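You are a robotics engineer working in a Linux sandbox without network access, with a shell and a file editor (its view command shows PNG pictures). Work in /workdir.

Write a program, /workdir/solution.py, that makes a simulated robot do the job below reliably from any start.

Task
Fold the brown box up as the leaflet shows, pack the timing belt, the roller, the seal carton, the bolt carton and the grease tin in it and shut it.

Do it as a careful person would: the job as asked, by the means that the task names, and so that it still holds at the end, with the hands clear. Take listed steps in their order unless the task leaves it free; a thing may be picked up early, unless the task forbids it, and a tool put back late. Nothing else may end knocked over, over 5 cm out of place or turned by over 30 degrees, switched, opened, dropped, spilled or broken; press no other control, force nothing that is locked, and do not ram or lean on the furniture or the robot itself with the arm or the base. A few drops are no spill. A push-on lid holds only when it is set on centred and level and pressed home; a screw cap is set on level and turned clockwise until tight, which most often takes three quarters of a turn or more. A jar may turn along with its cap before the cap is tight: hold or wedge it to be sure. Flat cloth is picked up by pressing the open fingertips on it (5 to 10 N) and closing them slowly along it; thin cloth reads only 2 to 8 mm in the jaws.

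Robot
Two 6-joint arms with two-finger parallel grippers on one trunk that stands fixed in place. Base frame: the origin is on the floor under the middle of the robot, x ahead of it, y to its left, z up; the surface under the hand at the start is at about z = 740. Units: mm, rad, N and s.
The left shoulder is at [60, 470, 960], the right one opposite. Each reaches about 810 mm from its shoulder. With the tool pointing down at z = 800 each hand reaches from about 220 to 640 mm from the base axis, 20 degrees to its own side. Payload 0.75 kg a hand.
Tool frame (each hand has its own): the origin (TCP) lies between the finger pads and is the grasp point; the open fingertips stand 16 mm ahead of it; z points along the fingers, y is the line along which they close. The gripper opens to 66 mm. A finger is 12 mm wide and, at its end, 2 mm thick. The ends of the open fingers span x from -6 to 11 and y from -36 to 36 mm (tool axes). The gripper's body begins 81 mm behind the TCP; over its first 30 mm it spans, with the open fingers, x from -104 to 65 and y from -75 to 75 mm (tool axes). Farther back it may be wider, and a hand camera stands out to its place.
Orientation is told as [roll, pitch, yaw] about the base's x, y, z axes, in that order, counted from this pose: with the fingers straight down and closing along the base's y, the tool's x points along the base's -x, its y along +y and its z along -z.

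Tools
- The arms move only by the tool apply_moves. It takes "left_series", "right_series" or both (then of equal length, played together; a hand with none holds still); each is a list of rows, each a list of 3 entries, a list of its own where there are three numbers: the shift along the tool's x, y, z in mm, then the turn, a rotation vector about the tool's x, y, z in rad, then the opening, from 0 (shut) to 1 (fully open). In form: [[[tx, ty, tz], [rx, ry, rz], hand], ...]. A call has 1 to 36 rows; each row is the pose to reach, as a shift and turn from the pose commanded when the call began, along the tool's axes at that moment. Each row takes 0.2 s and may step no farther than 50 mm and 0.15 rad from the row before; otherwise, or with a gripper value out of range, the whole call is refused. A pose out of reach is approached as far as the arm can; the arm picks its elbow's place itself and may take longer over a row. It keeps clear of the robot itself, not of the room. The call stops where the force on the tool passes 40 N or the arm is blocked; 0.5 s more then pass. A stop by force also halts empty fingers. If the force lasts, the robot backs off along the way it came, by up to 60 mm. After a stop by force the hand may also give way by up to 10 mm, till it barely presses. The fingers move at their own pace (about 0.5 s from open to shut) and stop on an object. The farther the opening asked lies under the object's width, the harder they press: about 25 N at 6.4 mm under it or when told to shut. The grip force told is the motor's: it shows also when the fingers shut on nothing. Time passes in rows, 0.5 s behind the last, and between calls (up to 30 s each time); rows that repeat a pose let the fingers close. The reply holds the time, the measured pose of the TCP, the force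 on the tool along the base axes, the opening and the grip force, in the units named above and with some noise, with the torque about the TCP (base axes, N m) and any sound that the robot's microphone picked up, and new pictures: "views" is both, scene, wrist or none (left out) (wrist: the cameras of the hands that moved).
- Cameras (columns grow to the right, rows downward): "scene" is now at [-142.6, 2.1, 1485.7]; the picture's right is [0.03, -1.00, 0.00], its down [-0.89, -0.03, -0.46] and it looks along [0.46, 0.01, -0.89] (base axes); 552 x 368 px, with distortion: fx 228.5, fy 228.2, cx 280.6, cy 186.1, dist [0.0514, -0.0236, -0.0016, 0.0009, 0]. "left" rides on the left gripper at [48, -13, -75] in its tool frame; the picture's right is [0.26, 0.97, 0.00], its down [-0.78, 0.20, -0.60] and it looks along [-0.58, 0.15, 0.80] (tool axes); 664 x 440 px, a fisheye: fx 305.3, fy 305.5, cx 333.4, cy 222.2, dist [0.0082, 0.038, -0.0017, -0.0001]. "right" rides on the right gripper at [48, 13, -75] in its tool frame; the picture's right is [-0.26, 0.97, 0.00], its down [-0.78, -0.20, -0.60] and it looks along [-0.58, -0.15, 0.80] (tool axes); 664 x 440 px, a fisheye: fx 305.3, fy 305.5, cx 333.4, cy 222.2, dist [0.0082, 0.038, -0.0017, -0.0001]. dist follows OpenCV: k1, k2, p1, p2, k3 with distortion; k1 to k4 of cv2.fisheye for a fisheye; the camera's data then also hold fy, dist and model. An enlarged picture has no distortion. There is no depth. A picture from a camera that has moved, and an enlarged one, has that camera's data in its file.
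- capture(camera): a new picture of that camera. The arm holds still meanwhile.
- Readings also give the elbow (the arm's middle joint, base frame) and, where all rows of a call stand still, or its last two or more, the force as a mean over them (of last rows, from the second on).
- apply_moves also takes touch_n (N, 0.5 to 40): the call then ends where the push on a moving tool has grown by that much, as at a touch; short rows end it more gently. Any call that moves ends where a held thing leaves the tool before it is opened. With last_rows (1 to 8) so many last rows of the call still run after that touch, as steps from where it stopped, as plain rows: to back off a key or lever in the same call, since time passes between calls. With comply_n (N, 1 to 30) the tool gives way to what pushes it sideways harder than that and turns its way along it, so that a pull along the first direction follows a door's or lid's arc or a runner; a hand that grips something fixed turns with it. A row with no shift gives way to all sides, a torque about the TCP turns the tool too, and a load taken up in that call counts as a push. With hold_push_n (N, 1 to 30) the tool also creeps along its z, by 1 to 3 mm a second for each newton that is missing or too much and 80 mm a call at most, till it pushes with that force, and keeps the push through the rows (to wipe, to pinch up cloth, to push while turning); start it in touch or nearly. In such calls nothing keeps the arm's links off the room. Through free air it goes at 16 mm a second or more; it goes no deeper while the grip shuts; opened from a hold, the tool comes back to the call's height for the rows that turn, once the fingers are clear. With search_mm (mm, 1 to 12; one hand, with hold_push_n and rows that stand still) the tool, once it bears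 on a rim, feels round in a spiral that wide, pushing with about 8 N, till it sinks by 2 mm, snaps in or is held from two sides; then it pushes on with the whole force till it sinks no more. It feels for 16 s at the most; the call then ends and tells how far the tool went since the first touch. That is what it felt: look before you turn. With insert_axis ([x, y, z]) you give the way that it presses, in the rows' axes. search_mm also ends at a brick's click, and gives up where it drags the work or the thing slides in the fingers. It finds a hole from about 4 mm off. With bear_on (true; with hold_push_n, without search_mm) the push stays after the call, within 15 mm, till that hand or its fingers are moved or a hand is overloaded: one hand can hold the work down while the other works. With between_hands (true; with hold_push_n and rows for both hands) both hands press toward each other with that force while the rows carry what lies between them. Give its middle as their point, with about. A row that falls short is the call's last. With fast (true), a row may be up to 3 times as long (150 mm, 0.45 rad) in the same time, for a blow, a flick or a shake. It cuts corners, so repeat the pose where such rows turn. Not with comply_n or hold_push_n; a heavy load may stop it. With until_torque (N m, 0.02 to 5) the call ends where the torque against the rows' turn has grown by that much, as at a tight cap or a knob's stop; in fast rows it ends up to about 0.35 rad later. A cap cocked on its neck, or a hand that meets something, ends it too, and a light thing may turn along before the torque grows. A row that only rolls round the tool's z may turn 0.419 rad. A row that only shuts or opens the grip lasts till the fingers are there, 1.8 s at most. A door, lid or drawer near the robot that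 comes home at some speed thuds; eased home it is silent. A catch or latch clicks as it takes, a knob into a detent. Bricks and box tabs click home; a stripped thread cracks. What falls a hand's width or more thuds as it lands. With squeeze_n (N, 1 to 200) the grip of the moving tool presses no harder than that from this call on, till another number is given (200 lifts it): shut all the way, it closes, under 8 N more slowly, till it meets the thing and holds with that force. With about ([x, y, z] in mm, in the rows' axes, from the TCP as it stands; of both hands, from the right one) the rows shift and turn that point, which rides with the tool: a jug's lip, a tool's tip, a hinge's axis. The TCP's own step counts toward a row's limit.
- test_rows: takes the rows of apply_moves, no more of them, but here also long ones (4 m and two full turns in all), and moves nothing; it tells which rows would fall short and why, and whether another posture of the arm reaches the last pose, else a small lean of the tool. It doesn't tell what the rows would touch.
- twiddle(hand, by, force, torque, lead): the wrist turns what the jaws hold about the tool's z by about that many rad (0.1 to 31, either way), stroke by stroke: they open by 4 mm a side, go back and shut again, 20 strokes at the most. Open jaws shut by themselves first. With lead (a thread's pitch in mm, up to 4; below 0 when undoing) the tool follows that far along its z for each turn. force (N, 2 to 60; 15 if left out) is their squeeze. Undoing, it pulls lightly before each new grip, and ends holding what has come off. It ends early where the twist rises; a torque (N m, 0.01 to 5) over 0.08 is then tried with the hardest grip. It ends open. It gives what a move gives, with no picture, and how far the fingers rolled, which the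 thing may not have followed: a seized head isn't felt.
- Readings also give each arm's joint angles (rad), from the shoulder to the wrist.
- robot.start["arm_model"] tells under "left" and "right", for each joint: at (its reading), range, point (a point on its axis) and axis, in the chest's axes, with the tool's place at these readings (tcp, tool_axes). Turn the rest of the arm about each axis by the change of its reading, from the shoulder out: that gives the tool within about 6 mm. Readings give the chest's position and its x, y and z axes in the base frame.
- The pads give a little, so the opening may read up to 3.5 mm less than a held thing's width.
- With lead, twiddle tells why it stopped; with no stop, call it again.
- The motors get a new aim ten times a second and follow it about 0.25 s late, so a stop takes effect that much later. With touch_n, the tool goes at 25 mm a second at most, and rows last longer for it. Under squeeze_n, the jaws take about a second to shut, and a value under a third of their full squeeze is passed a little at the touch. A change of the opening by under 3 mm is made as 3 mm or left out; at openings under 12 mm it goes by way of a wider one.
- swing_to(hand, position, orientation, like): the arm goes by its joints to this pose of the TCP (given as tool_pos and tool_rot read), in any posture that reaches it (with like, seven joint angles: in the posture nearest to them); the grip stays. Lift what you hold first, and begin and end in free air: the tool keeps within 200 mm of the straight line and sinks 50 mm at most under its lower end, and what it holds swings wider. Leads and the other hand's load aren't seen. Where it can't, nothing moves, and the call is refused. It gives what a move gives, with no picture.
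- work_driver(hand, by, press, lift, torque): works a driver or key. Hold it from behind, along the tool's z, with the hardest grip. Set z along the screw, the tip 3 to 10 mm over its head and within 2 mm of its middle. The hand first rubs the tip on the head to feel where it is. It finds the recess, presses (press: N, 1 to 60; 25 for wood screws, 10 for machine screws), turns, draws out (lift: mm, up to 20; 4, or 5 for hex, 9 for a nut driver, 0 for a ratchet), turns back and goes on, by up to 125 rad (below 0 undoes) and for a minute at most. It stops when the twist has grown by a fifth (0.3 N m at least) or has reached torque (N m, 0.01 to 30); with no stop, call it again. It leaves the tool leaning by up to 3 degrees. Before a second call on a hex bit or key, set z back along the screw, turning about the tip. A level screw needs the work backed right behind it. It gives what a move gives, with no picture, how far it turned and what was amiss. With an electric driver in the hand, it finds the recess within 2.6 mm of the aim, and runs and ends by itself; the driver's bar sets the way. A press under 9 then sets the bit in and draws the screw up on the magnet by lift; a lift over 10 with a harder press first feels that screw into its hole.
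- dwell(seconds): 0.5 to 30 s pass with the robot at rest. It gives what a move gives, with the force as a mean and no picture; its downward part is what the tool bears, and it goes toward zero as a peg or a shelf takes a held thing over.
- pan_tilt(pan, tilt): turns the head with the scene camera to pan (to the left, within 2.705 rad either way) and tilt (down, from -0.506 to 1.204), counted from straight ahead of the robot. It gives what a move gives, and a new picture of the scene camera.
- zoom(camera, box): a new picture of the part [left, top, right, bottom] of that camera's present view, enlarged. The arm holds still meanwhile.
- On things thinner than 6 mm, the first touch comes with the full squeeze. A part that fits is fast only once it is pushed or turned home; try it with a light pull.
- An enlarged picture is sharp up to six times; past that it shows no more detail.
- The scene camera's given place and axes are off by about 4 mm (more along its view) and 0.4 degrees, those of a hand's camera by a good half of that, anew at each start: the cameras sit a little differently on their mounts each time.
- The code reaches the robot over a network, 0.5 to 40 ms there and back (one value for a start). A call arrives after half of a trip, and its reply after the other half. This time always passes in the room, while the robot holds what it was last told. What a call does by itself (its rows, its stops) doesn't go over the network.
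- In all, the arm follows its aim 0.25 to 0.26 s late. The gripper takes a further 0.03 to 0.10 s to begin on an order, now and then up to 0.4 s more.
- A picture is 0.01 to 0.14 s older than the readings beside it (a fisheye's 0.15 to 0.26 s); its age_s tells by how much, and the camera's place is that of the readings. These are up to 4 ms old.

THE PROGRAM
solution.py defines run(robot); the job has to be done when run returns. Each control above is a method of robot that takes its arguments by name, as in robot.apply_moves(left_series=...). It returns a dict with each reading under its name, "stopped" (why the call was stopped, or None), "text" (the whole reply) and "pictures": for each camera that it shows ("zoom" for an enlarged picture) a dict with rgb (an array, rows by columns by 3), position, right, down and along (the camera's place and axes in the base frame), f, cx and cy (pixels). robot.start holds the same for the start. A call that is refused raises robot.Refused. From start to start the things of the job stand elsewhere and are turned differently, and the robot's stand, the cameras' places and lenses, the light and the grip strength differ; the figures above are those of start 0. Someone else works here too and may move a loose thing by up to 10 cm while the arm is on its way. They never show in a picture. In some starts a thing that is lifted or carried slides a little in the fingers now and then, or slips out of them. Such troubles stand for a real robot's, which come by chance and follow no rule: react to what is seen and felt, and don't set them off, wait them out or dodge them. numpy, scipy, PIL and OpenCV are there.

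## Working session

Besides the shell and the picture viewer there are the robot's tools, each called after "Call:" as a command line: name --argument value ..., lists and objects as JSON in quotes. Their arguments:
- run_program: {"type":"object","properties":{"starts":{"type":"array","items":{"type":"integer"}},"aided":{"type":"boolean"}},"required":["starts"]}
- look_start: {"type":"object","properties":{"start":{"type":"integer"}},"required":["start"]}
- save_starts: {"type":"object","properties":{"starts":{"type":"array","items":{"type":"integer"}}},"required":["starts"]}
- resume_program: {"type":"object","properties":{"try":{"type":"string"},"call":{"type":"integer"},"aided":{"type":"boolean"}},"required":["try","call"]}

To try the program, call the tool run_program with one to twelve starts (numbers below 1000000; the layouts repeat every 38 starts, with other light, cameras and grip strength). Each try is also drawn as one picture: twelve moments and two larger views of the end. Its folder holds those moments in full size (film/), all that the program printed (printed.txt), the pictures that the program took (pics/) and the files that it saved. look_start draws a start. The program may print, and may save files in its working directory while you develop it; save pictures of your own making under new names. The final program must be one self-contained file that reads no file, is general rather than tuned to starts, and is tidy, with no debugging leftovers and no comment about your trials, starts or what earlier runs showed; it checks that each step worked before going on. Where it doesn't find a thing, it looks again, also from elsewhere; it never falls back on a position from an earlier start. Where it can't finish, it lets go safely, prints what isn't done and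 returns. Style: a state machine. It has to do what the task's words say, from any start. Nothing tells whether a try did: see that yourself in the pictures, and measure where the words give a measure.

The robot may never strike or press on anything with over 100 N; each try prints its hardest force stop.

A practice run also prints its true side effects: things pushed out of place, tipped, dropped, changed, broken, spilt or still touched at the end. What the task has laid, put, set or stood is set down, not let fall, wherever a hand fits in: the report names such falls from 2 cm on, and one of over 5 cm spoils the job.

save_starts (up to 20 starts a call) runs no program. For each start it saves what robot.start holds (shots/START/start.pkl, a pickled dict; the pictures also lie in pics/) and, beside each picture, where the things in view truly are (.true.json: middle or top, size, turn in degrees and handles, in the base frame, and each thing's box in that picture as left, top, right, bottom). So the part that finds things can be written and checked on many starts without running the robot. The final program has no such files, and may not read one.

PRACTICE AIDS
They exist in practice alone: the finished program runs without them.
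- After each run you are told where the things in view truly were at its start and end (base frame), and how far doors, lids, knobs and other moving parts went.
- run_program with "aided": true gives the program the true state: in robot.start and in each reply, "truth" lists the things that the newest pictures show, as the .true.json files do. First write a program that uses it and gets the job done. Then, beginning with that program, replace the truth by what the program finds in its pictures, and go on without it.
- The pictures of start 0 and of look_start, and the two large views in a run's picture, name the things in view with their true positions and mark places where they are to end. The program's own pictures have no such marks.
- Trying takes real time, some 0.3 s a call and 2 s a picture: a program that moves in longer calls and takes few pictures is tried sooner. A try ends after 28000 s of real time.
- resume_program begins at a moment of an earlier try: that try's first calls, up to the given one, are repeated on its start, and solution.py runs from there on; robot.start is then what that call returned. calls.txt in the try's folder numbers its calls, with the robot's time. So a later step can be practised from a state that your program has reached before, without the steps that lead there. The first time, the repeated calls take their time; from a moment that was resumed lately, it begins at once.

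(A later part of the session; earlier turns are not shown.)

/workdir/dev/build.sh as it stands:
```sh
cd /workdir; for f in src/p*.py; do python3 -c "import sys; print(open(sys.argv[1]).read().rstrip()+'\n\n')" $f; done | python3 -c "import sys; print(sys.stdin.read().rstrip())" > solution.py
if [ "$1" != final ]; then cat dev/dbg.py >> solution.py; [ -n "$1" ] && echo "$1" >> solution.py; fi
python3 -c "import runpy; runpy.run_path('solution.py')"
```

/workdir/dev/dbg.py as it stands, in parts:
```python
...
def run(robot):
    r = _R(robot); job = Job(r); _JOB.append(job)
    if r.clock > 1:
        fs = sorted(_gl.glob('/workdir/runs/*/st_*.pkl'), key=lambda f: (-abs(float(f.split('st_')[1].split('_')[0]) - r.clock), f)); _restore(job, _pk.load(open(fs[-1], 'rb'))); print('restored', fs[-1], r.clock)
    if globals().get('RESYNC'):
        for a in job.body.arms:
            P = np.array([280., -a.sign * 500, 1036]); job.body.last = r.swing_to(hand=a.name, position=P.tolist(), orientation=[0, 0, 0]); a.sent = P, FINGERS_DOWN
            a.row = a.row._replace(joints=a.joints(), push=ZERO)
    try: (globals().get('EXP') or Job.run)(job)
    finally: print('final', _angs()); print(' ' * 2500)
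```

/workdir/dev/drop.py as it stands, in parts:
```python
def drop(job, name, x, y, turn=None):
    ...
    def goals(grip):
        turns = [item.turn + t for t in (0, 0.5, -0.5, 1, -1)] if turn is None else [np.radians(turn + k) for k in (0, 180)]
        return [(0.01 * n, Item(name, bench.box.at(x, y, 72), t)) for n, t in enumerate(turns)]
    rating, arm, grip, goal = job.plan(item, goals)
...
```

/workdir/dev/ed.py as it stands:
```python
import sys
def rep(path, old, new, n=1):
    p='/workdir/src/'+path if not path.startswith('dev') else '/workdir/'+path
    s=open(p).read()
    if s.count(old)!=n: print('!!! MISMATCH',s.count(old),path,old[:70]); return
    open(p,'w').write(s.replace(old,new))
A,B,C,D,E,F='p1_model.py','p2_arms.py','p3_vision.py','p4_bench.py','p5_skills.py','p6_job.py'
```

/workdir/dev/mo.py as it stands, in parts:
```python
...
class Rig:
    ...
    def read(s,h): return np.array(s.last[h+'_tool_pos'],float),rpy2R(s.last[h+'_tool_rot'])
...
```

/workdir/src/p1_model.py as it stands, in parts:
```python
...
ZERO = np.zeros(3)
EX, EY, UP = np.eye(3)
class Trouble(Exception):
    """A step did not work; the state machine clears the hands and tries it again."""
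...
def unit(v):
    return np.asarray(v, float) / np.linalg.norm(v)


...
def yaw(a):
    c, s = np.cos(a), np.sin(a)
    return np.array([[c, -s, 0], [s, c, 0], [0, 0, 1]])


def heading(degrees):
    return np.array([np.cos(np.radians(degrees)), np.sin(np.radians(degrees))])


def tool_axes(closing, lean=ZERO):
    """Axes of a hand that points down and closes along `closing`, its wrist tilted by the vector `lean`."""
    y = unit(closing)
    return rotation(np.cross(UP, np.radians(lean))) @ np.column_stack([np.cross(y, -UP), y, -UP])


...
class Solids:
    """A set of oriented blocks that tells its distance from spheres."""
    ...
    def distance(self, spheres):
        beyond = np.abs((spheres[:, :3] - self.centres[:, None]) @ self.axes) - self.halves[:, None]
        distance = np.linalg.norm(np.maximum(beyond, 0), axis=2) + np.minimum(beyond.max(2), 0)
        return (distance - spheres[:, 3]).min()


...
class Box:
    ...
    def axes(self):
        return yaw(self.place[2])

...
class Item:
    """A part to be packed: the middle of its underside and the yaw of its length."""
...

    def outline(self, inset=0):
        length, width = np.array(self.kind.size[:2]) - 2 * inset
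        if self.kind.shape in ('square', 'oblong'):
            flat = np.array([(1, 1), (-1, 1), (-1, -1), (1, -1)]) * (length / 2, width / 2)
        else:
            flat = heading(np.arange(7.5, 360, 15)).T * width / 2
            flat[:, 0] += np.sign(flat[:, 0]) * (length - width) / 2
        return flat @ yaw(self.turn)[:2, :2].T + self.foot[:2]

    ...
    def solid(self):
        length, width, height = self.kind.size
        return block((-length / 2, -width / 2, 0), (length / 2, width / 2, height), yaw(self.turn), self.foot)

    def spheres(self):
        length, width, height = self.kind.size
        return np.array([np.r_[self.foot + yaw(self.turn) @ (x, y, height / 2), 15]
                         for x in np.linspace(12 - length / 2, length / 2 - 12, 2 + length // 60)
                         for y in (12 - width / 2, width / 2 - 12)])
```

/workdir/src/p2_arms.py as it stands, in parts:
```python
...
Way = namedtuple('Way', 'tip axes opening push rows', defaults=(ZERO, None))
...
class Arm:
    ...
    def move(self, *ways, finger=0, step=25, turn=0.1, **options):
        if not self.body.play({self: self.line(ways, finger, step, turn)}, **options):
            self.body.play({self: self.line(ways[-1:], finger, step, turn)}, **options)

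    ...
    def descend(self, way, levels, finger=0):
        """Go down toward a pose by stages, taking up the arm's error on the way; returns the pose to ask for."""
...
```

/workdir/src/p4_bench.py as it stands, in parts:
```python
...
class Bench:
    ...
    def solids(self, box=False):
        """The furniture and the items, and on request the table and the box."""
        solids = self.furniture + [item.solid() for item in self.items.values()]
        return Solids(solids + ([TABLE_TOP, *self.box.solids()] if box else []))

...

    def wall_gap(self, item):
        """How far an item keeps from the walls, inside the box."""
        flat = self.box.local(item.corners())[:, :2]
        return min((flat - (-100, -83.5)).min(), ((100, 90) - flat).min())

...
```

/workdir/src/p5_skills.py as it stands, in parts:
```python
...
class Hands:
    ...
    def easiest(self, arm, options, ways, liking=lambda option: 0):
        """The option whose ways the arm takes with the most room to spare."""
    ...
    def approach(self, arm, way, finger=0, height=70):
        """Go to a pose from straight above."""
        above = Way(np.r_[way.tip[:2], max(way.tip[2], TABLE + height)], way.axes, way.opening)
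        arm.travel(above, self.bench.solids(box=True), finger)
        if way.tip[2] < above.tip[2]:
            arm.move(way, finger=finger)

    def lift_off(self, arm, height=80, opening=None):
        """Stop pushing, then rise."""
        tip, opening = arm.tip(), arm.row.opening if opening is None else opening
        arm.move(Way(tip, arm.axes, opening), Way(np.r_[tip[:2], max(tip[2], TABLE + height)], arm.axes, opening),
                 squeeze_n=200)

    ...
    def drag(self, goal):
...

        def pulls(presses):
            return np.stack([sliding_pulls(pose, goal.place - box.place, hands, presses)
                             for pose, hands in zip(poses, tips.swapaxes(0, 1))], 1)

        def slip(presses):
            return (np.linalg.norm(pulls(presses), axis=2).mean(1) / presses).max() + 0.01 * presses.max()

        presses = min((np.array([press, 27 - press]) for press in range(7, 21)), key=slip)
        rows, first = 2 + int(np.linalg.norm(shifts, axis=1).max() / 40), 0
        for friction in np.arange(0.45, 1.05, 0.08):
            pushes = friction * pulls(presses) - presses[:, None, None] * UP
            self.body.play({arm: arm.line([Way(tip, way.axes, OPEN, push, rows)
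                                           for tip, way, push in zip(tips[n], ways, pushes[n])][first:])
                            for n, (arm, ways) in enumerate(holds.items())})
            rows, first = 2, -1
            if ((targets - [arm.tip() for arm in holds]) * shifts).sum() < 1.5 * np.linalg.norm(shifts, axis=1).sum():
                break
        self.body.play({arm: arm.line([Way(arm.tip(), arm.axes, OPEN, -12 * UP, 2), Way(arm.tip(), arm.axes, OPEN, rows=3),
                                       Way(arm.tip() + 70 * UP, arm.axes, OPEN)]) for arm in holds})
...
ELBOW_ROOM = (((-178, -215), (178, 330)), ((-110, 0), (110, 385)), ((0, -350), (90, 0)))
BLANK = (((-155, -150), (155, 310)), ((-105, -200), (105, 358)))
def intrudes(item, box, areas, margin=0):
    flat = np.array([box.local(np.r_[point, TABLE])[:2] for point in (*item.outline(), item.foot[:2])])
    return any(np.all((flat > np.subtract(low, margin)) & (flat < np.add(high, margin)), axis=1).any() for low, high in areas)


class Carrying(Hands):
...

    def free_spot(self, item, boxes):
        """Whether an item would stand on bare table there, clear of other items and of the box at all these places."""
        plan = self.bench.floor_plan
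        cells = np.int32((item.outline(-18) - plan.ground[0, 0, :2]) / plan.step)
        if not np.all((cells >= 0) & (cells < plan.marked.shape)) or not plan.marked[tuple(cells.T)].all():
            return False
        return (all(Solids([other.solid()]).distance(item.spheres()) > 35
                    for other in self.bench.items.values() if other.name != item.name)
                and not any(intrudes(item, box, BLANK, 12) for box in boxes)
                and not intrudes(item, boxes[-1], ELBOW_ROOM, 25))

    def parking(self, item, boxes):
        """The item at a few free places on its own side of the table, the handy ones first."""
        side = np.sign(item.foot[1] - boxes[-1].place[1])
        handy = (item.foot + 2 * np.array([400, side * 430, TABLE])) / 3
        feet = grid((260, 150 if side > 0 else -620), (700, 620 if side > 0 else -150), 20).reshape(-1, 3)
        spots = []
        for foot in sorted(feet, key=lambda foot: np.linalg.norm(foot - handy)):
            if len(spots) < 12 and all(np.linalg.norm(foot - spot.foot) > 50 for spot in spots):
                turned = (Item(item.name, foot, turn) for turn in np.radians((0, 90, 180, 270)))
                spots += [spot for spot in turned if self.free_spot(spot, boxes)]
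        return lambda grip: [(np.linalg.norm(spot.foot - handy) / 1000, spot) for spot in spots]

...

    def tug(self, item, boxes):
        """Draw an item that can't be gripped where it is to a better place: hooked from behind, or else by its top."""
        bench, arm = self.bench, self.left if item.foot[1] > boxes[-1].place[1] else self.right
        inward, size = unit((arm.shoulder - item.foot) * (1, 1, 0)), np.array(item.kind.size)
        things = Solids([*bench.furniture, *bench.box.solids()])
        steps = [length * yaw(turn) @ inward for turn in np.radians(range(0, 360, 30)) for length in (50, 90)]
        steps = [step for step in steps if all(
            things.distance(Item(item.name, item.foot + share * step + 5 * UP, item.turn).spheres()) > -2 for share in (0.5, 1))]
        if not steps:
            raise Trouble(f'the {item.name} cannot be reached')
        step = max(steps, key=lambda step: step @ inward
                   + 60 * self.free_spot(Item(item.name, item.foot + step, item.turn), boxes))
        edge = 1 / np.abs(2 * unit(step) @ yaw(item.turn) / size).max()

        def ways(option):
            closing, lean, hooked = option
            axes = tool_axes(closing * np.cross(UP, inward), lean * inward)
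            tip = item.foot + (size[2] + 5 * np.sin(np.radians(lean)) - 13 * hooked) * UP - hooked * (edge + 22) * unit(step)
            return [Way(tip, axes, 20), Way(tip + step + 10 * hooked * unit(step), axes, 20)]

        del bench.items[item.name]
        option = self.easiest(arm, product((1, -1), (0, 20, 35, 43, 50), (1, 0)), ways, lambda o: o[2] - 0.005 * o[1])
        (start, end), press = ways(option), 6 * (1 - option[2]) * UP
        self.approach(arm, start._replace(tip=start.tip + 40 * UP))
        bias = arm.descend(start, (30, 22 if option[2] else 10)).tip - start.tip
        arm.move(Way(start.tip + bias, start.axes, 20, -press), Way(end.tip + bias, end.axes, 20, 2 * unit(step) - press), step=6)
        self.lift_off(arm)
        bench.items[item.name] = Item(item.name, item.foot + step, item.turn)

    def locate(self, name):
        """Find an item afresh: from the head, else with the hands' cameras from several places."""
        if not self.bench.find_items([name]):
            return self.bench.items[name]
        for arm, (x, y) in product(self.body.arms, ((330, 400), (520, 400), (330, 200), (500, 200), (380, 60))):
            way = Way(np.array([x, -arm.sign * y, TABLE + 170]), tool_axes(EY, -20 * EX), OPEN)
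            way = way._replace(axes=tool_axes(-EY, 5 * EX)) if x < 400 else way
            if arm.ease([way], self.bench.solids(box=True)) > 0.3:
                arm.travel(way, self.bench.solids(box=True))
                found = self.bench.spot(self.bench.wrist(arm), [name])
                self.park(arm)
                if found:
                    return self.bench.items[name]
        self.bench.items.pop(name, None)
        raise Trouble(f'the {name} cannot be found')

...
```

```bash
cd /workdir; python3 - <<'EOF'
exec(open('/workdir/dev/ed.py').read())
rep(E, '''        presses = min((np.array([press, 27 - press]) for press in range(7, 21)), key=slip)
''', '''        presses = min((np.array([press, 25 - press]) for press in range(7, 19)), key=slip)
        # A hand that lags while it pushes away from its shoulder digs in, so that part of a pull gets a head start.
        away = np.array([[unit((arm.tip() - arm.shoulder) * (1, 1, 0))] for arm in holds])
        head_start = 0.15 * away * np.maximum(0, (pulls(presses) * away).sum(2, keepdims=True))
''')
rep(E, "pushes = friction * pulls(presses) - presses", "pushes = friction * pulls(presses) + head_start - presses")
s=open('/workdir/src/'+E).read()
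a=s.index("    def free_spot(self"); b=s.index("    def parking(self")
s=s[:a]+'''    def free_spot(self, item, boxes):
        """Whether an item would stand on bare table there, clear of other items and of the box at all these places."""
        return (self.bench.on_table(item)
                and all(Solids([other.solid()]).distance(item.spheres()) > 35
                        for other in self.bench.items.values() if other.name != item.name)
                and not any(intrudes(item, box, BLANK, 12) for box in boxes)
                and not intrudes(item, boxes[-1], ELBOW_ROOM, 25))

'''+s[b:]
a=s.index("    def tug(self"); b=s.index("    def locate(self")
s=s[:a]+'''    def tug_step(self, arm, item, boxes):
        """A short straight way for an item toward open table within easy reach."""
        bench = self.bench
        others = [other.solid() for other in bench.items.values() if other is not item]
        things = Solids([*bench.furniture, *bench.box.solids(), *others])

        def room(step):
            return things.distance(item.moved(step + 8 * UP).spheres())

        def merit(step):
            there = item.moved(step)
            return (200 * bench.on_table(there) + 60 * self.free_spot(there, boxes) + 2 * min(room(step), 30)
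                    - abs(np.linalg.norm((there.foot - arm.shoulder)[:2]) - 430))

        steps = [length * np.r_[heading(way), 0] for way in range(0, 360, 15) for length in (50, 90)]
        steps = [step for step in steps if item.moved(step).outline()[:, 0].min() > max(bench.edge, 240) + 15
                 and all(room(share * step) > min(0, room(ZERO)) - 1 for share in (0.15, 0.4, 0.7, 1))]
        if not steps:
            raise Trouble(f'the {item.name} cannot be reached')
        return max(steps, key=merit)

    def tug(self, item, boxes):
        """Draw an item that can't be gripped where it is to a better place: hooked from behind, or else by its top."""
        bench, arm = self.bench, self.left if item.foot[1] > boxes[-1].place[1] else self.right
        step, size, card = self.tug_step(arm, item, boxes), np.array(item.kind.size), Solids(bench.box.solids())
        inward, edge = unit((arm.shoulder - item.foot) * (1, 1, 0)), 1 / np.abs(2 * unit(step) @ yaw(item.turn) / size).max()
        across = np.cross(UP, inward)
        hands = [*product((across, -across), (0, 20, 35, 43, 50)), *product((*bench.box.axes.T[:2], *-bench.box.axes.T[:2]), [0])]

        def ways(option):
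            (closing, lean), hooked = option
            tip = item.foot + (size[2] + 5 * np.sin(np.radians(lean)) - 13 * hooked) * UP - hooked * (edge + 22) * unit(step)
            start = Way(tip, tool_axes(closing, lean * inward), 20)
            return [start, start._replace(tip=tip + step + 10 * hooked * unit(step))]

        def liking(option):
            (_, lean), hooked = option
            poses = [q for q in map(arm.solve, ways(option)) if q is not None]
            return hooked - 0.005 * lean + min([0] + [card.distance(arm.spheres(q, 20)) - 6 * hooked for q in poses]) / 3

        del bench.items[item.name]
        option = self.easiest(arm, product(hands, (1, 0)), ways, liking)
        (start, end), hooked = ways(option), option[1]
        press = 6 * (1 - hooked) * UP
        self.approach(arm, start._replace(tip=start.tip + 45 * UP))
        bias = arm.descend(start, (38, 22 if hooked else 10)).tip - start.tip
        arm.move(Way(start.tip + bias, start.axes, 20, -press), Way(end.tip + bias, end.axes, 20, 2 * unit(step) - press), step=6)
        self.lift_off(arm)
        bench.items[item.name] = item.moved(step)

'''+s[b:]
open('/workdir/src/'+E,'w').write(s)
rep(A, '''    def outline(self, inset=0):''', '''    def moved(self, step):
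        return Item(self.name, self.foot + step, self.turn)

    def outline(self, inset=0):''')
rep(D, '''    def wall_gap(self, item):''', '''    def on_table(self, item):
        """Whether there is table all round an item."""
        plan = self.floor_plan
        cells = np.int32((item.outline(-18) - plan.ground[0, 0, :2]) / plan.step)
        return bool(np.all((cells >= 0) & (cells < plan.marked.shape)) and plan.marked[tuple(cells.T)].all())

    def wall_gap(self, item):''')
EOF
sh dev/build.sh "MAX_FAIL=9"; grep -h "^== pack the bolt" runs/125_start40/printed.txt | head -3; grep -l "tug\[" runs/*/printed.txt | tail -20
```

```text
== pack the bolt carton @call 777 t=1455
== pack the bolt carton @call 792 t=1475
== pack the bolt carton @call 856 t=1631
runs/079_start13/printed.txt
runs/104_start12/printed.txt
runs/104_start14/printed.txt
runs/114_start1/printed.txt
runs/114_start14/printed.txt
runs/114_start8/printed.txt
runs/114_start9/printed.txt
runs/118_start15/printed.txt
runs/120_start15/printed.txt
runs/121_start23/printed.txt
runs/121_start25/printed.txt
runs/121_start8/printed.txt
runs/125_start39/printed.txt
runs/125_start40/printed.txt
runs/125_start46/printed.txt
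runs/125_start53/printed.txt
runs/125_start61/printed.txt
```

Call:
resume_program --try "125_start40" --call 792 --aided true

```text
start 40: the program ran to its end; ended at 1752 s after 158 calls; force stops 1, the hardest at 40 N; side effects: none; picture: runs/127_start40/film.png
truly, at the start (base frame, mm): brown box middle [449.0, -161.0, 741.0], turned 22.0 degrees; timing belt middle [586.0, -441.0, 753.0], turned 124.0 degrees; brown box inside top [449.0, -160.0, 743.0], turned 22.0 degrees; roller middle [352.0, -389.0, 753.0], turned 175.0 degrees; seal carton middle [553.0, 197.0, 751.0], turned -159.0 degrees; bolt carton middle [350.0, 249.0, 752.0], turned -121.0 degrees; grease tin middle [645.0, 351.0, 752.0], turned 112.0 degrees; brown box left side middle [333.0, -208.0, 741.0], turned to 0.0 degrees (shut 90.0, open 0.0); brown box left back ear middle [290.0, -101.0, 741.0], turned to 0.0 degrees (shut 90.0, open 0.0); brown box left front ear middle [377.0, -317.0, 741.0], turned to -0.0 degrees (shut 90.0, open 0.0); brown box back wall middle [406.0, -54.0, 741.0], turned to -0.0 degrees (shut 90.0, open 0.0); brown box front wall middle [492.0, -269.0, 741.0], turned to -0.0 degrees (shut 90.0, open 0.0); brown box wall top middle [503.0, -294.0, 741.0], turned to -0.0 degrees (shut 90.0, open 0.0); brown box inner wall middle [513.0, -319.0, 741.0], turned to 0.0 degrees (shut 90.0, open 0.0); brown box left lid wing middle [257.0, 9.0, 741.0], turned to 0.0 degrees (shut 90.0, open 0.0); brown box lid flap middle [326.0, 147.0, 741.0], turned to 0.0 degrees (shut 90.0, open 0.0)
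truly, at the end (base frame, mm): brown box middle [381.0, -25.0, 741.0], turned 1.0 degrees; timing belt middle [327.0, -17.0, 756.0], turned 91.0 degrees; brown box inside top [381.0, -23.0, 743.0], turned 1.0 degrees; vice jaw middle [283.0, -830.0, 950.0], slid to -0.0 (shut 0.0, open 80.0); vice screw bar middle [208.0, -830.0, 926.0], turned to -0.0 degrees (shut 0.0, open 200.0); scrap tray middle [525.0, 660.0, 753.0], turned -90.0 degrees
truly, parts that move: brown box left side turns from 90 (shut) to 0 (open) degrees: 0 at the start, 0 to 159.4 on the way, 89.4 at the end; brown box left back ear turns from 90 (shut) to 0 (open) degrees: 0 at the start, -73.6 to 159 on the way, 89.4 at the end; brown box left front ear turns from 90 (shut) to 0 (open) degrees: -0 at the start, -73.7 to 149.6 on the way, 89.6 at the end; brown box back wall turns from 90 (shut) to 0 (open) degrees: -0 at the start, -0.2 to 90.5 on the way, 87.4 at the end; brown box front wall turns from 90 (shut) to 0 (open) degrees: -0 at the start, -0.2 to 90.5 on the way, 89.4 at the end; brown box wall top turns from 90 (shut) to 0 (open) degrees: -0 at the start, -0 to 97.4 on the way, 91.9 at the end; brown box inner wall turns from 90 (shut) to 0 (open) degrees: 0 at the start, 0 to 110.5 on the way, 87.2 at the end; brown box left lid wing turns from 90 (shut) to 0 (open) degrees: 0 at the start, 0 to 160 on the way, 89.5 at the end
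```

```bash
cd /workdir; cut -c1-220 runs/127_start40/printed.txt | head -70; grep -h "tug" runs/127_start40/moves.txt | cut -c1-200
```

```text
restored /workdir/runs/125_start40/st_1474.9_286.pkl 1474.9
== pack the bolt carton @call 793 t=1476
  look0[794] s q=0.98 at [381.9 -18.5   0.8] err [-2.9 -0.7 -0.4]
  spot s bolt carton MISSING ([373.0, 347.0, 752.0], 0)
  spot s bolt carton [373. 348. 740.] [0.  1.  3.1]
  plan[796] ('bolt carton', 0, None, None, None)
  plan[796] ('bolt carton', 0, None, None, None)
  tug[802] [373. 348. 740.]
  look1[804] s q=0.99 at [381.9 -18.5   0.8] err [-2.9 -0.7 -0.4]
  spot s bolt carton [418.4 419.6 740. ] [ 0.4 -1.4  0.3]
  plan[805] ('bolt carton', 0.85, 'left', (90, 30), array([385.3, -49.5, 743. ]))
  spot l bolt carton [418.7 419.5 740. ] [ 0.7 -1.5  0.3]
  look2[823] s q=0.98 at [381.9 -18.5   0.8] err [-2.7 -0.7 -0.3]
  spot s bolt carton [386.1 -51.6 743. ] [-2.9 -1.6 -0.4]
== pack the grease tin @call 825 t=1523
  look3[826] s q=0.98 at [381.8 -18.5   0.8] err [-2.8 -0.7 -0.3]
  spot s grease tin [643.7 347.6 740. ] [ -1.3  -3.4 -22. ]
  plan[827] ('grease tin', np.float64(0.82), 'left', (240, 30), array([443.3,  20.3, 743. ]))
  spot l grease tin [644.9 347.6 740. ] [ -0.1  -3.4 -22. ]
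  look4[846] s q=0.98 at [381.9 -18.6   0.8] err [-2.7 -0.8 -0.2]
  spot s grease tin [446.   19.8 743. ] [-3.  -1.2 33. ]
== raise the lid @call 848 t=1569
  look5[849] s q=0.98 at [381.9 -18.5   0.7] err [-2.7 -0.7 -0.3] bw=-0/0 l=-0/-0
  steady[854] w=3.0 fw=89 wt=92 iw=87 fs=89 ffe=90 fbe=87 ns=90 nfe=90
  look6[856] s q=0.99 at [384.9 -20.6   0.8] err [-2.7 -0.6 -0.2]
  steady[861] w=3.0 fw=89 wt=92 iw=87 fs=89 ffe=90 ns=89 nfe=90 nbe=88
  look7[862] s q=0.98 at [382.9 -22.    0.9] err [-2.9 -0.6 -0.4] bw=-0/0 l=-0/-0
  look8[865] l q=0.99 at [382.2 -22.4   0.9] err [-2.8 -0.8 -0.4]
  look9[890] l q=0.99 at [379.8 -22.9   0.9] err [-3.  -0.7 -0.2] nw=94/92
  lift_lid[897] w=26.3 fw=89 wt=92 iw=87 flap=52 ffe=90 ns=89 nfe=90 nbe=89 nw=90
  look10[899] s q=0.99 at [378.7 -23.4   0.8] err [-2.7 -0.8 -0.1] bw=16/16 l=8/14
  swing_lid[907] w=0.0 fw=89 wt=92 iw=87 l=27 flap=52 fwg=87 ns=89 nfe=90 nw=90
  look11[912] s q=0.99 at [377.6 -23.2   0.6] err [-2.8 -0.8 -0.3] bw=34/35 l=12/10
== shut the box @call 913 t=1689
  look12[914] s q=0.98 at [377.6 -23.1   0.5] err [-2.8 -0.7 -0.4] bw=34/35 l=12/10
  swing_lid[925] w=0.0 bw=90 l=69 flap=52 fs=89 fbe=90 fwg=87 ns=89 nbe=90 nw=90
  look13[926] s q=0.99 at [377.6 -23.2   0.6] err [-2.8 -0.8 -0.3] l=69/69
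  tuck_flap[946] w=47.7 fw=89 wt=92 iw=87 bw=87 l=93 flap=86 ffe=90 fbe=89 nbe=89
  look14[950] s q=0.97 at [377.7 -25.2   0.9] err [-3.1 -1.   0.1] l=92/93 flap=62/86
The box is folded, packed and shut.
final 
                                                                                                                                                                                                                            
797 travel:511 approach:1124 tug:1755 | l* at [373. 348.  70.] err [-1.1  0.4 -0.4] push [0. 0. 0.] F [-1. -0.  1.] w 20.0/20 g 0 # flap=52 fbe=87 fwg=87 nbe=88 nw=92
798 approach:1126 tug:1755 put_aside:1782 | l* at [373. 348.  69.] err [-1.1  0.4 -0.3] push [0. 0. 0.] F [-0.  1.  2.] w 20.0/20 g 0 # flap=52 fbe=87 fwg=87 nbe=88 nw=92
799 descend:520 tug:1756 put_aside:1782 | l* at [373. 348.  62.] err [ 0.8 -0.5  0.2] push [0. 0. 0.] F [-0.  0.  2.] w 20.0/20 g 0 # flap=52 fbe=87 fwg=87 nbe=88 nw=92
800 descend:520 tug:1756 put_aside:1782 | l* at [372. 348.  34.] err [-0.3 -0.1  2.8] push [0. 0. 0.] F [-0. -0.  2.] w 20.0/20 g 0 # flap=52 fbe=87 fwg=87 nbe=88 nw=92
801 tug:1757 put_aside:1782 pack:2025 | l* at [418. 426.  22.] err [-0.4 -3.6  2.6] push [ 1.  2. -6.] F [-4. -3.  9.] w 19.6/20 g 0 # flap=52 fbe=87 fwg=87 nbe=88 nw=92
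802 lift_off:1131 tug:1758 put_aside:1782 | l* at [418. 423.  80.] err [-0.7 -0.8  0.4] push [0. 0. 0.] F [-0.  1. -2.] w 20.0/20 g 0 # flap=52 fbe=87 fwg=87 nbe=88 nw=92
```

```bash
cd /workdir; sed -i 's/bench.box.at(x, y, 72)/bench.box.at(x, y, globals().get("DROPZ", 72))/' dev/drop.py; sh dev/build.sh "DROPZ=52;DROPS=[('timing belt',131,0,90),('roller',-60,121),('seal carton',64,278,0),('bolt carton',0,-116,0),('grease tin',124,230)];exec(open('/workdir/dev/drop.py').read())"; grep -h map_table runs/125_start{47,56,40}/printed.txt | cut -c1-120
```

```text
  map_table[7] (array([656.,   7.]), np.float64(258.0), [np.float64(-682.0)], [np.float64(644.0)], {'timi': [670.0, -353
  map_table[56] (array([658.,   1.]), np.float64(254.0), [np.float64(-690.0)], [np.float64(644.0)], {'timi': [672.0, -36
  map_table[7] (array([526., -66.]), np.float64(195.0), [np.float64(-730.0)], [np.float64(592.0)], {'timi': [454.0, -458
  map_table[56] (array([536., -61.]), np.float64(195.0), [np.float64(-734.0)], [np.float64(600.0)], {'timi': [469.0, -45
  map_table[7] (array([686., -42.]), np.float64(274.0), [np.float64(-738.0)], [np.float64(600.0)], {'timi': [601.0, -438
  map_table[56] (array([670., -51.]), np.float64(262.0), [np.float64(-742.0)], [np.float64(592.0)], {'timi': [579.0, -44
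```

Call:
resume_program --try "125_start56" --call 762 --aided true

```text
start 56: the program ran to its end; ended at 1541 s after 63 calls; force stops 2, the hardest at 40 N; side effects: kit grease was dropped, not set down; timing belt was let fall 5 cm into its place; roller was let fall 4 cm into its place; seal carton was let fall 4 cm into its place; grease tin was let fall 5 cm into its place; picture: runs/128_start56/film.png
truly, at the start (base frame, mm): brown box middle [348.0, -157.0, 741.0], turned 7.0 degrees; timing belt middle [463.0, -467.0, 753.0], turned 128.0 degrees; brown box inside top [348.0, -156.0, 743.0], turned 7.0 degrees; roller middle [298.0, -490.0, 753.0], turned 42.0 degrees; seal carton middle [575.0, 200.0, 751.0], turned -99.0 degrees; bolt carton middle [366.0, 359.0, 752.0], turned 98.0 degrees; grease tin middle [480.0, 279.0, 752.0], turned 152.0 degrees; brown box lid middle [319.0, 67.0, 741.0], turned to 0.0 degrees (shut 90.0, open 0.0); brown box front wall middle [363.0, -272.0, 741.0], turned to -0.0 degrees (shut 90.0, open 0.0); brown box left lid wing middle [204.0, 55.0, 741.0], turned to 0.0 degrees (shut 90.0, open 0.0); brown box lid flap middle [306.0, 172.0, 741.0], turned to 0.0 degrees (shut 90.0, open 0.0); brown box wall top middle [366.0, -299.0, 741.0], turned to -0.0 degrees (shut 90.0, open 0.0); brown box inner wall middle [370.0, -326.0, 741.0], turned to 0.0 degrees (shut 90.0, open 0.0); brown box back wall middle [333.0, -43.0, 741.0], turned to -0.0 degrees (shut 90.0, open 0.0); brown box left front ear middle [238.0, -290.0, 741.0], turned to -0.0 degrees (shut 90.0, open 0.0); brown box left side middle [223.0, -173.0, 741.0], turned to 0.0 degrees (shut 90.0, open 0.0)
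truly, at the end (base frame, mm): brown box middle [378.0, -26.0, 741.0], turned 0.0 degrees; timing belt middle [504.0, -26.0, 753.0], turned -92.0 degrees; brown box inside top [378.0, -24.0, 743.0], turned 0.0 degrees; roller middle [316.0, 92.0, 756.0], turned 43.0 degrees; seal carton middle [444.0, 252.0, 754.0], turned 179.0 degrees; bolt carton middle [331.0, 424.0, 752.0], turned 89.0 degrees; grease tin middle [413.0, 443.0, 752.0], turned 159.0 degrees; scrap tray middle [375.0, 660.0, 753.0], turned -90.0 degrees; brown box lid flap middle [380.0, 298.0, 758.0], turned to 54.3 degrees (shut 90.0, open 0.0); vice jaw middle [133.0, -830.0, 950.0], slid to -0.0 (shut 0.0, open 80.0); brown box left lid wing middle [283.0, 204.0, 760.0], turned to 91.6 degrees (shut 90.0, open 0.0); brown box lid middle [380.0, 200.0, 741.0], turned to 0.0 degrees (shut 90.0, open 0.0); brown box right lid wing middle [478.0, 202.0, 760.0], turned to 85.7 degrees (shut 90.0, open 0.0)
truly, parts that move: brown box lid turns from 90 (shut) to 0 (open) degrees: 0 at the start, -0.3 to 0.2 on the way, 0 at the end; brown box front wall turns from 90 (shut) to 0 (open) degrees: -0 at the start, -0.2 to 90.7 on the way, 89.4 at the end; brown box left lid wing turns from 90 (shut) to 0 (open) degrees: 0 at the start, 0 to 159.2 on the way, 91.6 at the end; brown box lid flap turns from 90 (shut) to 0 (open) degrees: 0 at the start, 0 to 109.6 on the way, 54.3 at the end; brown box wall top turns from 90 (shut) to 0 (open) degrees: -0 at the start, -0 to 98 on the way, 88.3 at the end; brown box inner wall turns from 90 (shut) to 0 (open) degrees: 0 at the start, -1.5 to 109.6 on the way, 90.8 at the end; brown box back wall turns from 90 (shut) to 0 (open) degrees: -0 at the start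, -0.2 to 0.9 on the way, -0 at the end; brown box left front ear turns from 90 (shut) to 0 (open) degrees: -0 at the start, -68.2 to 147.9 on the way, 89.6 at the end
```

```bash
cd /workdir; cut -c1-220 runs/128_start56/printed.txt | grep -v "spot\|look" | head -40; ls runs/128_start56/pics | tail -2
```

```text
restored /workdir/runs/125_start56/st_1443.7_270.pkl 1443.7
  plan[764] ('timing belt', np.float64(0.64), 'right', (90, 30), array([507.7, -18.1, 792. ]))
DROP timing belt (131, 0) -> [127.3  -7.8  13. ] {'size': [137.0, 43.0, 26.0], 'yaw': -92.0, 'tilt': 0}
  plan[779] ('roller', np.float64(0.9), 'right', (150, -20), array([315.7, 101.2, 792. ]))
DROP roller (-60, 121) -> [-59.8 111.8  16. ] {'size': [50.0, 50.0, 27.0], 'yaw': 43.0, 'tilt': 0}
  plan[794] ('seal carton', 1.0, 'left', (90, 0), array([438.3, 259.3, 792. ]))
DROP seal carton (64, 278) -> [ 69.6 270.7  14. ] {'size': [50.0, 50.0, 22.0], 'yaw': 179.0, 'tilt': 0}
  plan[809] ('bolt carton', 0, None, None, None)
cannot drop bolt carton
  plan[811] ('grease tin', 1.0, 'left', (90, 0), array([498.7, 211.8, 792. ]))
   NOTE[820] stopped in row 1 (left hand): the held thing left the tool travel:511 drop:10 EXP:16
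trouble a part slipped out of the fingers
== pack the timing belt @call 825 t=1541
final flap=54 fwg=86 nw=92
                                                                                                                                                                                                                            
889_zoom.json
889_zoom.png
```

```bash
cd /workdir; sh dev/build.sh "MAX_FAIL=9;STOP_AT='raise the lid'"
```

```text
(no output)
```

Call:
resume_program --try "128_start56" --call 825 --aided true

```text
start 56: the program ran to its end; ended at 2147 s after 359 calls; force stops 0; side effects: timing belt was let fall 5 cm into its place; roller was let fall 4 cm into its place; picture: runs/129_start56/film.png
truly, at the start (base frame, mm): brown box middle [348.0, -157.0, 741.0], turned 7.0 degrees; timing belt middle [463.0, -467.0, 753.0], turned 128.0 degrees; brown box inside top [348.0, -156.0, 743.0], turned 7.0 degrees; roller middle [298.0, -490.0, 753.0], turned 42.0 degrees; seal carton middle [575.0, 200.0, 751.0], turned -99.0 degrees; bolt carton middle [366.0, 359.0, 752.0], turned 98.0 degrees; grease tin middle [480.0, 279.0, 752.0], turned 152.0 degrees; brown box lid middle [319.0, 67.0, 741.0], turned to 0.0 degrees (shut 90.0, open 0.0); brown box front wall middle [363.0, -272.0, 741.0], turned to -0.0 degrees (shut 90.0, open 0.0); brown box left lid wing middle [204.0, 55.0, 741.0], turned to 0.0 degrees (shut 90.0, open 0.0); brown box lid flap middle [306.0, 172.0, 741.0], turned to 0.0 degrees (shut 90.0, open 0.0); brown box wall top middle [366.0, -299.0, 741.0], turned to -0.0 degrees (shut 90.0, open 0.0); brown box inner wall middle [370.0, -326.0, 741.0], turned to 0.0 degrees (shut 90.0,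 open 0.0); brown box back wall middle [333.0, -43.0, 741.0], turned to -0.0 degrees (shut 90.0, open 0.0); brown box left front ear middle [238.0, -290.0, 741.0], turned to -0.0 degrees (shut 90.0, open 0.0); brown box left side middle [223.0, -173.0, 741.0], turned to 0.0 degrees (shut 90.0, open 0.0)
truly, at the end (base frame, mm): brown box middle [387.0, -29.0, 741.0], turned -2.0 degrees; timing belt middle [512.0, -27.0, 753.0], turned -92.0 degrees; brown box inside top [387.0, -28.0, 743.0], turned -2.0 degrees; roller middle [328.0, 90.0, 756.0], turned 42.0 degrees; seal carton middle [384.0, 16.0, 754.0], turned -4.0 degrees; bolt carton middle [378.0, -60.0, 755.0], turned -92.0 degrees; grease tin middle [448.0, 17.0, 755.0], turned 119.0 degrees; scrap tray middle [375.0, 660.0, 753.0], turned -90.0 degrees; brown box lid flap middle [401.0, 295.0, 758.0], turned to 54.3 degrees (shut 90.0, open 0.0); vice jaw middle [133.0, -830.0, 950.0], slid to -0.0 (shut 0.0, open 80.0); brown box left lid wing middle [300.0, 204.0, 760.0], turned to 91.5 degrees (shut 90.0, open 0.0); brown box lid middle [397.0, 197.0, 741.0], turned to -0.0 degrees (shut 90.0, open 0.0)
truly, parts that move: brown box lid turns from 90 (shut) to 0 (open) degrees: 0 at the start, 0 to 0 on the way, -0 at the end; brown box front wall turns from 90 (shut) to 0 (open) degrees: -0 at the start, -0 to 89.4 on the way, 89.4 at the end; brown box left lid wing turns from 90 (shut) to 0 (open) degrees: 0 at the start, 0 to 91.6 on the way, 91.5 at the end; brown box lid flap turns from 90 (shut) to 0 (open) degrees: 0 at the start, 0 to 54.3 on the way, 54.3 at the end; brown box wall top turns from 90 (shut) to 0 (open) degrees: -0 at the start, -0 to 88.3 on the way, 88.3 at the end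; brown box inner wall turns from 90 (shut) to 0 (open) degrees: 0 at the start, 0 to 90.9 on the way, 90.9 at the end; brown box back wall turns from 90 (shut) to 0 (open) degrees: -0 at the start, -0 to 0.2 on the way, 0 at the end; brown box left front ear turns from 90 (shut) to 0 (open) degrees: -0 at the start, -0 to 89.6 on the way, 89.6 at the end
```

```bash
cd /workdir; cut -c1-220 runs/129_start56/printed.txt | grep -v "look" | head -70
```

```text
restored /workdir/runs/104_start6/st_1542.7_281.pkl 1544.3
== pack the seal carton @call 804 t=1545
  spot s seal carton MISSING ([444.0, 252.0, 754.0], 0)
  spot s seal carton MISSING ([444.0, 252.0, 754.0], 0)
  spot s seal carton [435.8 246.  740. ] [-8.2 -6.  -0.1]
  plan[809] ('seal carton', np.float64(0.81), 'left', (90, 0), array([374. ,   6.4, 743. ]))
   NOTE[810] left hand out of reach, approached as far as the arm can: row 10 (row 10: the arm is stretched; short by 13.0 mm and 0.0 rad) travel:511 pick:1667 carry:1700
Failed to pack the seal carton: a move was stopped: out of reach.
== pack the seal carton @call 813 t=1557
  spot s seal carton [435.1 245.7 740. ] [-8.9 -6.3 -0.1]
  plan[815] ('seal carton', np.float64(0.81), 'left', (90, 0), array([374.1,   6.6, 743. ]))
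  spot l seal carton [451. 248. 740.] [ 7. -4.  1.]
Failed to pack the seal carton: the seal carton is not where it was.
== pack the seal carton @call 820 t=1568
  spot s seal carton [434.6 245.7 740. ] [-9.4 -6.3 -1.3]
  plan[822] ('seal carton', np.float64(0.81), 'left', (90, 0), array([374.1,   6.8, 743. ]))
  spot l seal carton [450.8 247.9 740. ] [ 6.8 -4.1  1. ]
  spot s seal carton [362.6   8.7 743. ] [-9.4 -5.3  0. ]
  plan[841] ('seal carton', 0.95, 'left', (270, 10), array([374.1,   6.8, 743. ]))
  spot l seal carton [370.    1.5 743. ] [ -2.  -12.5   0. ]
  spot s seal carton [367.8  14.2 743. ] [-9.2 -5.8 -1. ]
  plan[860] ('seal carton', 0.95, 'left', (270, 10), array([374.1,   6.9, 743. ]))
  spot l seal carton [374.8   7.9 743. ] [ -2.2 -12.1  -1. ]
  spot s seal carton [366.5  15.4 743. ] [-8.5 -5.6  0. ]
  plan[879] ('seal carton', 0.95, 'left', (270, 10), array([374.,   7., 743.]))
  spot l seal carton [373.7   8.5 743. ] [ -1.3 -12.5   0. ]
  spot s seal carton [366.5  12.7 743. ] [-9.5 -5.3  0. ]
  plan[898] ('seal carton', 0.95, 'left', (270, 10), array([374.,   7., 743.]))
== pack the bolt carton @call 899 t=1691
  spot s bolt carton MISSING ([331.0, 424.0, 752.0], 0)
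  spot s bolt carton MISSING ([331.0, 424.0, 752.0], 0)
  spot s bolt carton [320.3 415.1 740. ] [-10.7  -8.9  -0.7]
  plan[903] ('bolt carton', np.float64(0.83), 'left', (90, 30), array([373., -62., 743.]))
  spot l bolt carton [323.8 438.2 740. ] [-7.2 14.2  1. ]
Failed to pack the bolt carton: the bolt carton is not where it was.
== pack the bolt carton @call 908 t=1703
  spot s bolt carton [319.2 414.7 740. ] [-11.8  -9.3  -0.1]
  plan[910] ('bolt carton', np.float64(0.83), 'left', (90, 30), array([373., -62., 743.]))
  spot l bolt carton [323.7 438.8 740. ] [-7.3 14.8  0.4]
  spot s bolt carton [371.4 -46.9 743. ] [-8.6 -5.9  0. ]
  plan[929] ('bolt carton', np.float64(0.81), 'right', (270, 0), array([373.4, -62.7, 743. ]))
  spot r bolt carton [380.8 -47.  743. ] [ 0.8 -6.   0. ]
  spot s bolt carton [362.6 -61.4 743. ] [-8.4 -5.4  1. ]
  plan[948] ('bolt carton', np.float64(0.22), 'right', (270, 0), array([373.5, -62.7, 743. ]))
  spot r bolt carton [372.5 -60.9 743. ] [ 1.5 -4.9  1. ]
  spot s bolt carton [364.  -57.2 743. ] [-9.  -5.2  1. ]
  plan[967] ('bolt carton', np.float64(0.44), 'right', (270, 0), array([373.5, -62.7, 743. ]))
  spot r bolt carton [373.6 -58.4 743. ] [ 0.6 -6.4 -2.7]
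  spot s bolt carton [362.7 -64.4 743. ] [-8.3 -5.4  0.7]
  plan[986] ('bolt carton', np.float64(0.28), 'right', (270, 0), array([373.4, -62.7, 743. ]))
== pack the grease tin @call 987 t=1843
  spot s grease tin MISSING ([506.0, 227.0, 752.0], 0)
  spot s grease tin MISSING ([506.0, 227.0, 752.0], 0)
  spot s grease tin MISSING ([506.0, 227.0, 752.0], 0)
  spot s grease tin MISSING ([506.0, 227.0, 752.0], 0)
  spot l grease tin MISSING ([506.0, 227.0, 752.0], 0)
  spot l grease tin MISSING ([506.0, 227.0, 752.0], 0)
  spot l grease tin MISSING ([506.0, 227.0, 752.0], 0)
  spot l grease tin [518.  217.2 740. ] [ 12.   -9.8 -45. ]
  plan[1006] ('grease tin', np.float64(0.76), 'left', (90, -30), array([432.5,   6.2, 743. ]))
  spot l grease tin [509.4 209.1 740. ] [  3.4 -17.9 -45. ]
  spot s grease tin [422.8  15.2 743. ] [-10.2  -5.8 -43. ]
  plan[1025] ('grease tin', np.float64(0.77), 'left', (270, 30), array([432.3,   6.6, 743. ]))
  spot l grease tin [426.1   2.2 743. ] [ -6.9 -18.8 -43. ]
  spot s grease tin [428.5  16.1 743. ] [ -9.5  -5.9 -42. ]
  plan[1044] ('grease tin', np.float64(0.7), 'left', (390, -20), array([432.2,   6.6, 743. ]))
  spot l grease tin [439.    8.7 743. ] [  1.  -13.3 -42. ]
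Failed to pack the grease tin: the left hand came down on something.
== pack the grease tin @call 1053 t=1972
  spot s grease tin [433.3  14.5 743. ] [ -9.7  -5.5 -41. ]
```

```bash
cd /workdir; ls runs/128_start56/st_*; tail -3 runs/128_start56/calls.txt | cut -c1-150; python3 - <<'EOF'
exec(open('/workdir/dev/ed.py').read())
rep('dev/dbg.py', "_gl.glob('/workdir/runs/*/st_*.pkl')", "_gl.glob(f'/workdir/runs/{globals().get(\"RUN\", \"\")}*/st_*.pkl')")
EOF
sh dev/build.sh "MAX_FAIL=9;STOP_AT='raise the lid';RUN='128'"
```

```text
runs/128_start56/st_1541.2_270.pkl
823 1540.4 s apply_moves
824 1540.4 s zoom
825 1541.2 s apply_moves
```

Call:
resume_program --try "128_start56" --call 825 --aided true

```text
start 56: the program ran to its end; ended at 2338 s after 247 calls; force stops 0; side effects: kit grease was dropped, not set down; timing belt was let fall 5 cm into its place; roller was let fall 4 cm into its place; seal carton was let fall 4 cm into its place; grease tin was let fall 6 cm into its place; picture: runs/130_start56/film.png
truly, at the start (base frame, mm): brown box middle [348.0, -157.0, 741.0], turned 7.0 degrees; timing belt middle [463.0, -467.0, 753.0], turned 128.0 degrees; brown box inside top [348.0, -156.0, 743.0], turned 7.0 degrees; roller middle [298.0, -490.0, 753.0], turned 42.0 degrees; seal carton middle [575.0, 200.0, 751.0], turned -99.0 degrees; bolt carton middle [366.0, 359.0, 752.0], turned 98.0 degrees; grease tin middle [480.0, 279.0, 752.0], turned 152.0 degrees; brown box lid middle [319.0, 67.0, 741.0], turned to 0.0 degrees (shut 90.0, open 0.0); brown box front wall middle [363.0, -272.0, 741.0], turned to -0.0 degrees (shut 90.0, open 0.0); brown box left lid wing middle [204.0, 55.0, 741.0], turned to 0.0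 degrees (shut 90.0, open 0.0); brown box lid flap middle [306.0, 172.0, 741.0], turned to 0.0 degrees (shut 90.0, open 0.0); brown box wall top middle [366.0, -299.0, 741.0], turned to -0.0 degrees (shut 90.0, open 0.0); brown box inner wall middle [370.0, -326.0, 741.0], turned to 0.0 degrees (shut 90.0, open 0.0); brown box back wall middle [333.0, -43.0, 741.0], turned to -0.0 degrees (shut 90.0, open 0.0); brown box left front ear middle [238.0, -290.0, 741.0], turned to -0.0 degrees (shut 90.0, open 0.0); brown box left side middle [223.0, -173.0, 741.0], turned to 0.0 degrees (shut 90.0, open 0.0)
truly, at the end (base frame, mm): brown box middle [378.0, -26.0, 741.0], turned 0.0 degrees; timing belt middle [504.0, -26.0, 753.0], turned -92.0 degrees; brown box inside top [378.0, -24.0, 743.0], turned 0.0 degrees; roller middle [316.0, 92.0, 756.0], turned 43.0 degrees; seal carton middle [444.0, 252.0, 754.0], turned 179.0 degrees; bolt carton middle [331.0, 424.0, 752.0], turned 89.0 degrees; grease tin middle [506.0, 227.0, 752.0], turned 135.0 degrees; scrap tray middle [375.0, 660.0, 753.0], turned -90.0 degrees; brown box lid flap middle [380.0, 298.0, 758.0], turned to 54.3 degrees (shut 90.0, open 0.0); vice jaw middle [133.0, -830.0, 950.0], slid to -0.0 (shut 0.0, open 80.0); brown box left lid wing middle [283.0, 204.0, 760.0], turned to 91.6 degrees (shut 90.0, open 0.0); vice screw bar middle [58.0, -830.0, 926.0], turned to -0.0 degrees (shut 0.0, open 200.0); brown box lid middle [379.0, 200.0, 741.0], turned to 0.0 degrees (shut 90.0, open 0.0); brown box right lid wing middle [478.0, 203.0, 760.0], turned to 85.7 degrees (shut 90.0, open 0.0)
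truly, parts that move: brown box lid turns from 90 (shut) to 0 (open) degrees: 0 at the start, 0 to 0 on the way, 0 at the end; brown box front wall turns from 90 (shut) to 0 (open) degrees: -0 at the start, -0 to 89.4 on the way, 89.4 at the end; brown box left lid wing turns from 90 (shut) to 0 (open) degrees: 0 at the start, 0 to 91.6 on the way, 91.6 at the end; brown box lid flap turns from 90 (shut) to 0 (open) degrees: 0 at the start, 0 to 54.3 on the way, 54.3 at the end; brown box wall top turns from 90 (shut) to 0 (open) degrees: -0 at the start, -0 to 88.3 on the way, 88.3 at the end; brown box inner wall turns from 90 (shut) to 0 (open) degrees: 0 at the start, 0 to 90.8 on the way, 90.8 at the end; brown box back wall turns from 90 (shut) to 0 (open) degrees: -0 at the start, -0 to -0 on the way, 0 at the end; brown box left front ear turns from 90 (shut) to 0 (open) degrees: -0 at the start, -0 to -0 on the way, -0 at the end
```

```bash
cd /workdir; cut -c1-220 runs/130_start56/printed.txt | grep -v "look" | head -70
```

```text
restored /workdir/runs/128_start56/st_1541.2_270.pkl 1544.3
== pack the timing belt @call 826 t=1545
  spot s timing belt MISSING ([504.0, -26.0, 753.0], 0)
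  spot s timing belt MISSING ([504.0, -26.0, 753.0], 0)
  spot s timing belt MISSING ([504.0, -26.0, 753.0], 0)
  spot l timing belt [503.1  -9.4 740. ] [-0.9 16.6 -0.3]
  plan[836] ('timing belt', 0, None, None, None)
  plan[836] ('timing belt', 0, None, None, None)
   NOTE[837] left hand out of reach, approached as far as the arm can: row 7 (row 7: the arm is stretched; short by 11.0 mm and 0.017 rad) travel:511 approach:1124 tug:1755
Failed to pack the timing belt: a move was stopped: out of reach.
== pack the timing belt @call 839 t=1575
  spot s timing belt MISSING ([504.0, -26.0, 753.0], 0)
  spot s timing belt MISSING ([504.0, -26.0, 753.0], 0)
  spot s timing belt MISSING ([504.0, -26.0, 753.0], 0)
  spot l timing belt MISSING ([504.0, -26.0, 753.0], 0)
  spot l timing belt MISSING ([504.0, -26.0, 753.0], 0)
  spot l timing belt MISSING ([504.0, -26.0, 753.0], 0)
  spot l timing belt MISSING ([504.0, -26.0, 753.0], 0)
  spot l timing belt MISSING ([504.0, -26.0, 753.0], 0)
  spot r timing belt MISSING ([504.0, -26.0, 753.0], 0)
  spot r timing belt MISSING ([504.0, -26.0, 753.0], 0)
  spot r timing belt MISSING ([504.0, -26.0, 753.0], 0)
  spot r timing belt MISSING ([504.0, -26.0, 753.0], 0)
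  spot r timing belt MISSING ([504.0, -26.0, 753.0], 0)
Failed to pack the timing belt: the timing belt cannot be found.
== pack the timing belt @call 878 t=1703
  spot s timing belt MISSING ([504.0, -26.0, 753.0], 0)
  spot s timing belt MISSING ([504.0, -26.0, 753.0], 0)
  spot s timing belt MISSING ([504.0, -26.0, 753.0], 0)
  spot l timing belt MISSING ([504.0, -26.0, 753.0], 0)
  spot l timing belt MISSING ([504.0, -26.0, 753.0], 0)
  spot l timing belt MISSING ([504.0, -26.0, 753.0], 0)
  spot l timing belt MISSING ([504.0, -26.0, 753.0], 0)
  spot l timing belt MISSING ([504.0, -26.0, 753.0], 0)
  spot r timing belt MISSING ([504.0, -26.0, 753.0], 0)
  spot r timing belt MISSING ([504.0, -26.0, 753.0], 0)
  spot r timing belt MISSING ([504.0, -26.0, 753.0], 0)
  spot r timing belt MISSING ([504.0, -26.0, 753.0], 0)
  spot r timing belt MISSING ([504.0, -26.0, 753.0], 0)
Failed to pack the timing belt: the timing belt cannot be found.
== pack the timing belt @call 917 t=1830
  spot s timing belt MISSING ([504.0, -26.0, 753.0], 0)
  spot s timing belt MISSING ([504.0, -26.0, 753.0], 0)
  spot s timing belt MISSING ([504.0, -26.0, 753.0], 0)
  spot l timing belt MISSING ([504.0, -26.0, 753.0], 0)
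  spot l timing belt MISSING ([504.0, -26.0, 753.0], 0)
  spot l timing belt MISSING ([504.0, -26.0, 753.0], 0)
  spot l timing belt MISSING ([504.0, -26.0, 753.0], 0)
  spot l timing belt MISSING ([504.0, -26.0, 753.0], 0)
  spot r timing belt MISSING ([504.0, -26.0, 753.0], 0)
  spot r timing belt MISSING ([504.0, -26.0, 753.0], 0)
  spot r timing belt MISSING ([504.0, -26.0, 753.0], 0)
  spot r timing belt MISSING ([504.0, -26.0, 753.0], 0)
  spot r timing belt MISSING ([504.0, -26.0, 753.0], 0)
Failed to pack the timing belt: the timing belt cannot be found.
== pack the timing belt @call 956 t=1957
  spot s timing belt MISSING ([504.0, -26.0, 753.0], 0)
  spot s timing belt MISSING ([504.0, -26.0, 753.0], 0)
  spot s timing belt MISSING ([504.0, -26.0, 753.0], 0)
  spot l timing belt MISSING ([504.0, -26.0, 753.0], 0)
  spot l timing belt MISSING ([504.0, -26.0, 753.0], 0)
  spot l timing belt MISSING ([504.0, -26.0, 753.0], 0)
  spot l timing belt MISSING ([504.0, -26.0, 753.0], 0)
  spot l timing belt MISSING ([504.0, -26.0, 753.0], 0)
  spot r timing belt MISSING ([504.0, -26.0, 753.0], 0)
  spot r timing belt MISSING ([504.0, -26.0, 753.0], 0)
  spot r timing belt MISSING ([504.0, -26.0, 753.0], 0)
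  spot r timing belt MISSING ([504.0, -26.0, 753.0], 0)
  spot r timing belt MISSING ([504.0, -26.0, 753.0], 0)
Failed to pack the timing belt: the timing belt cannot be found.
```

```bash
cd /workdir; ls runs/130_start56/pics | grep png | head -20 | tr '\n' ' '; cat dev/mont.py
```

```text
1001_left.png 1004_left.png 1007_left.png 1012_right.png 1016_right.png 1019_right.png 1022_right.png 1025_right.png 1028_zoom.png 1029_zoom.png 1030_zoom.png 1031_zoom.png 1034_left.png 1038_left.png 1041_left.png 1045_left.png 1048_left.png 1052_right.png 1056_right.png 1059_right.png import sys,glob
from PIL import Image
run=sys.argv[1]; fs=sorted(glob.glob(f'/workdir/runs/{run}*/pics/*.png'),key=lambda f:int(f.split('/')[-1].split('_')[0]))
sel=[glob.glob(f"/workdir/runs/{run}*/pics/{i[1:]}_*.png")[0] if i[0]=="n" else fs[int(i)] for i in sys.argv[2:]]; print([f.split('/')[-1] for f in sel])
n=len(sel); c=2 if n<=4 else 3; w=1320//c; h=w*2//3
W=Image.new('RGB',(w*c,h*((n+c-1)//c)))
for i,f in enumerate(sel): W.paste(Image.open(f).resize((w,h)),(w*(i%c),h*(i//c)))
W.save('/tmp/a.png')
```

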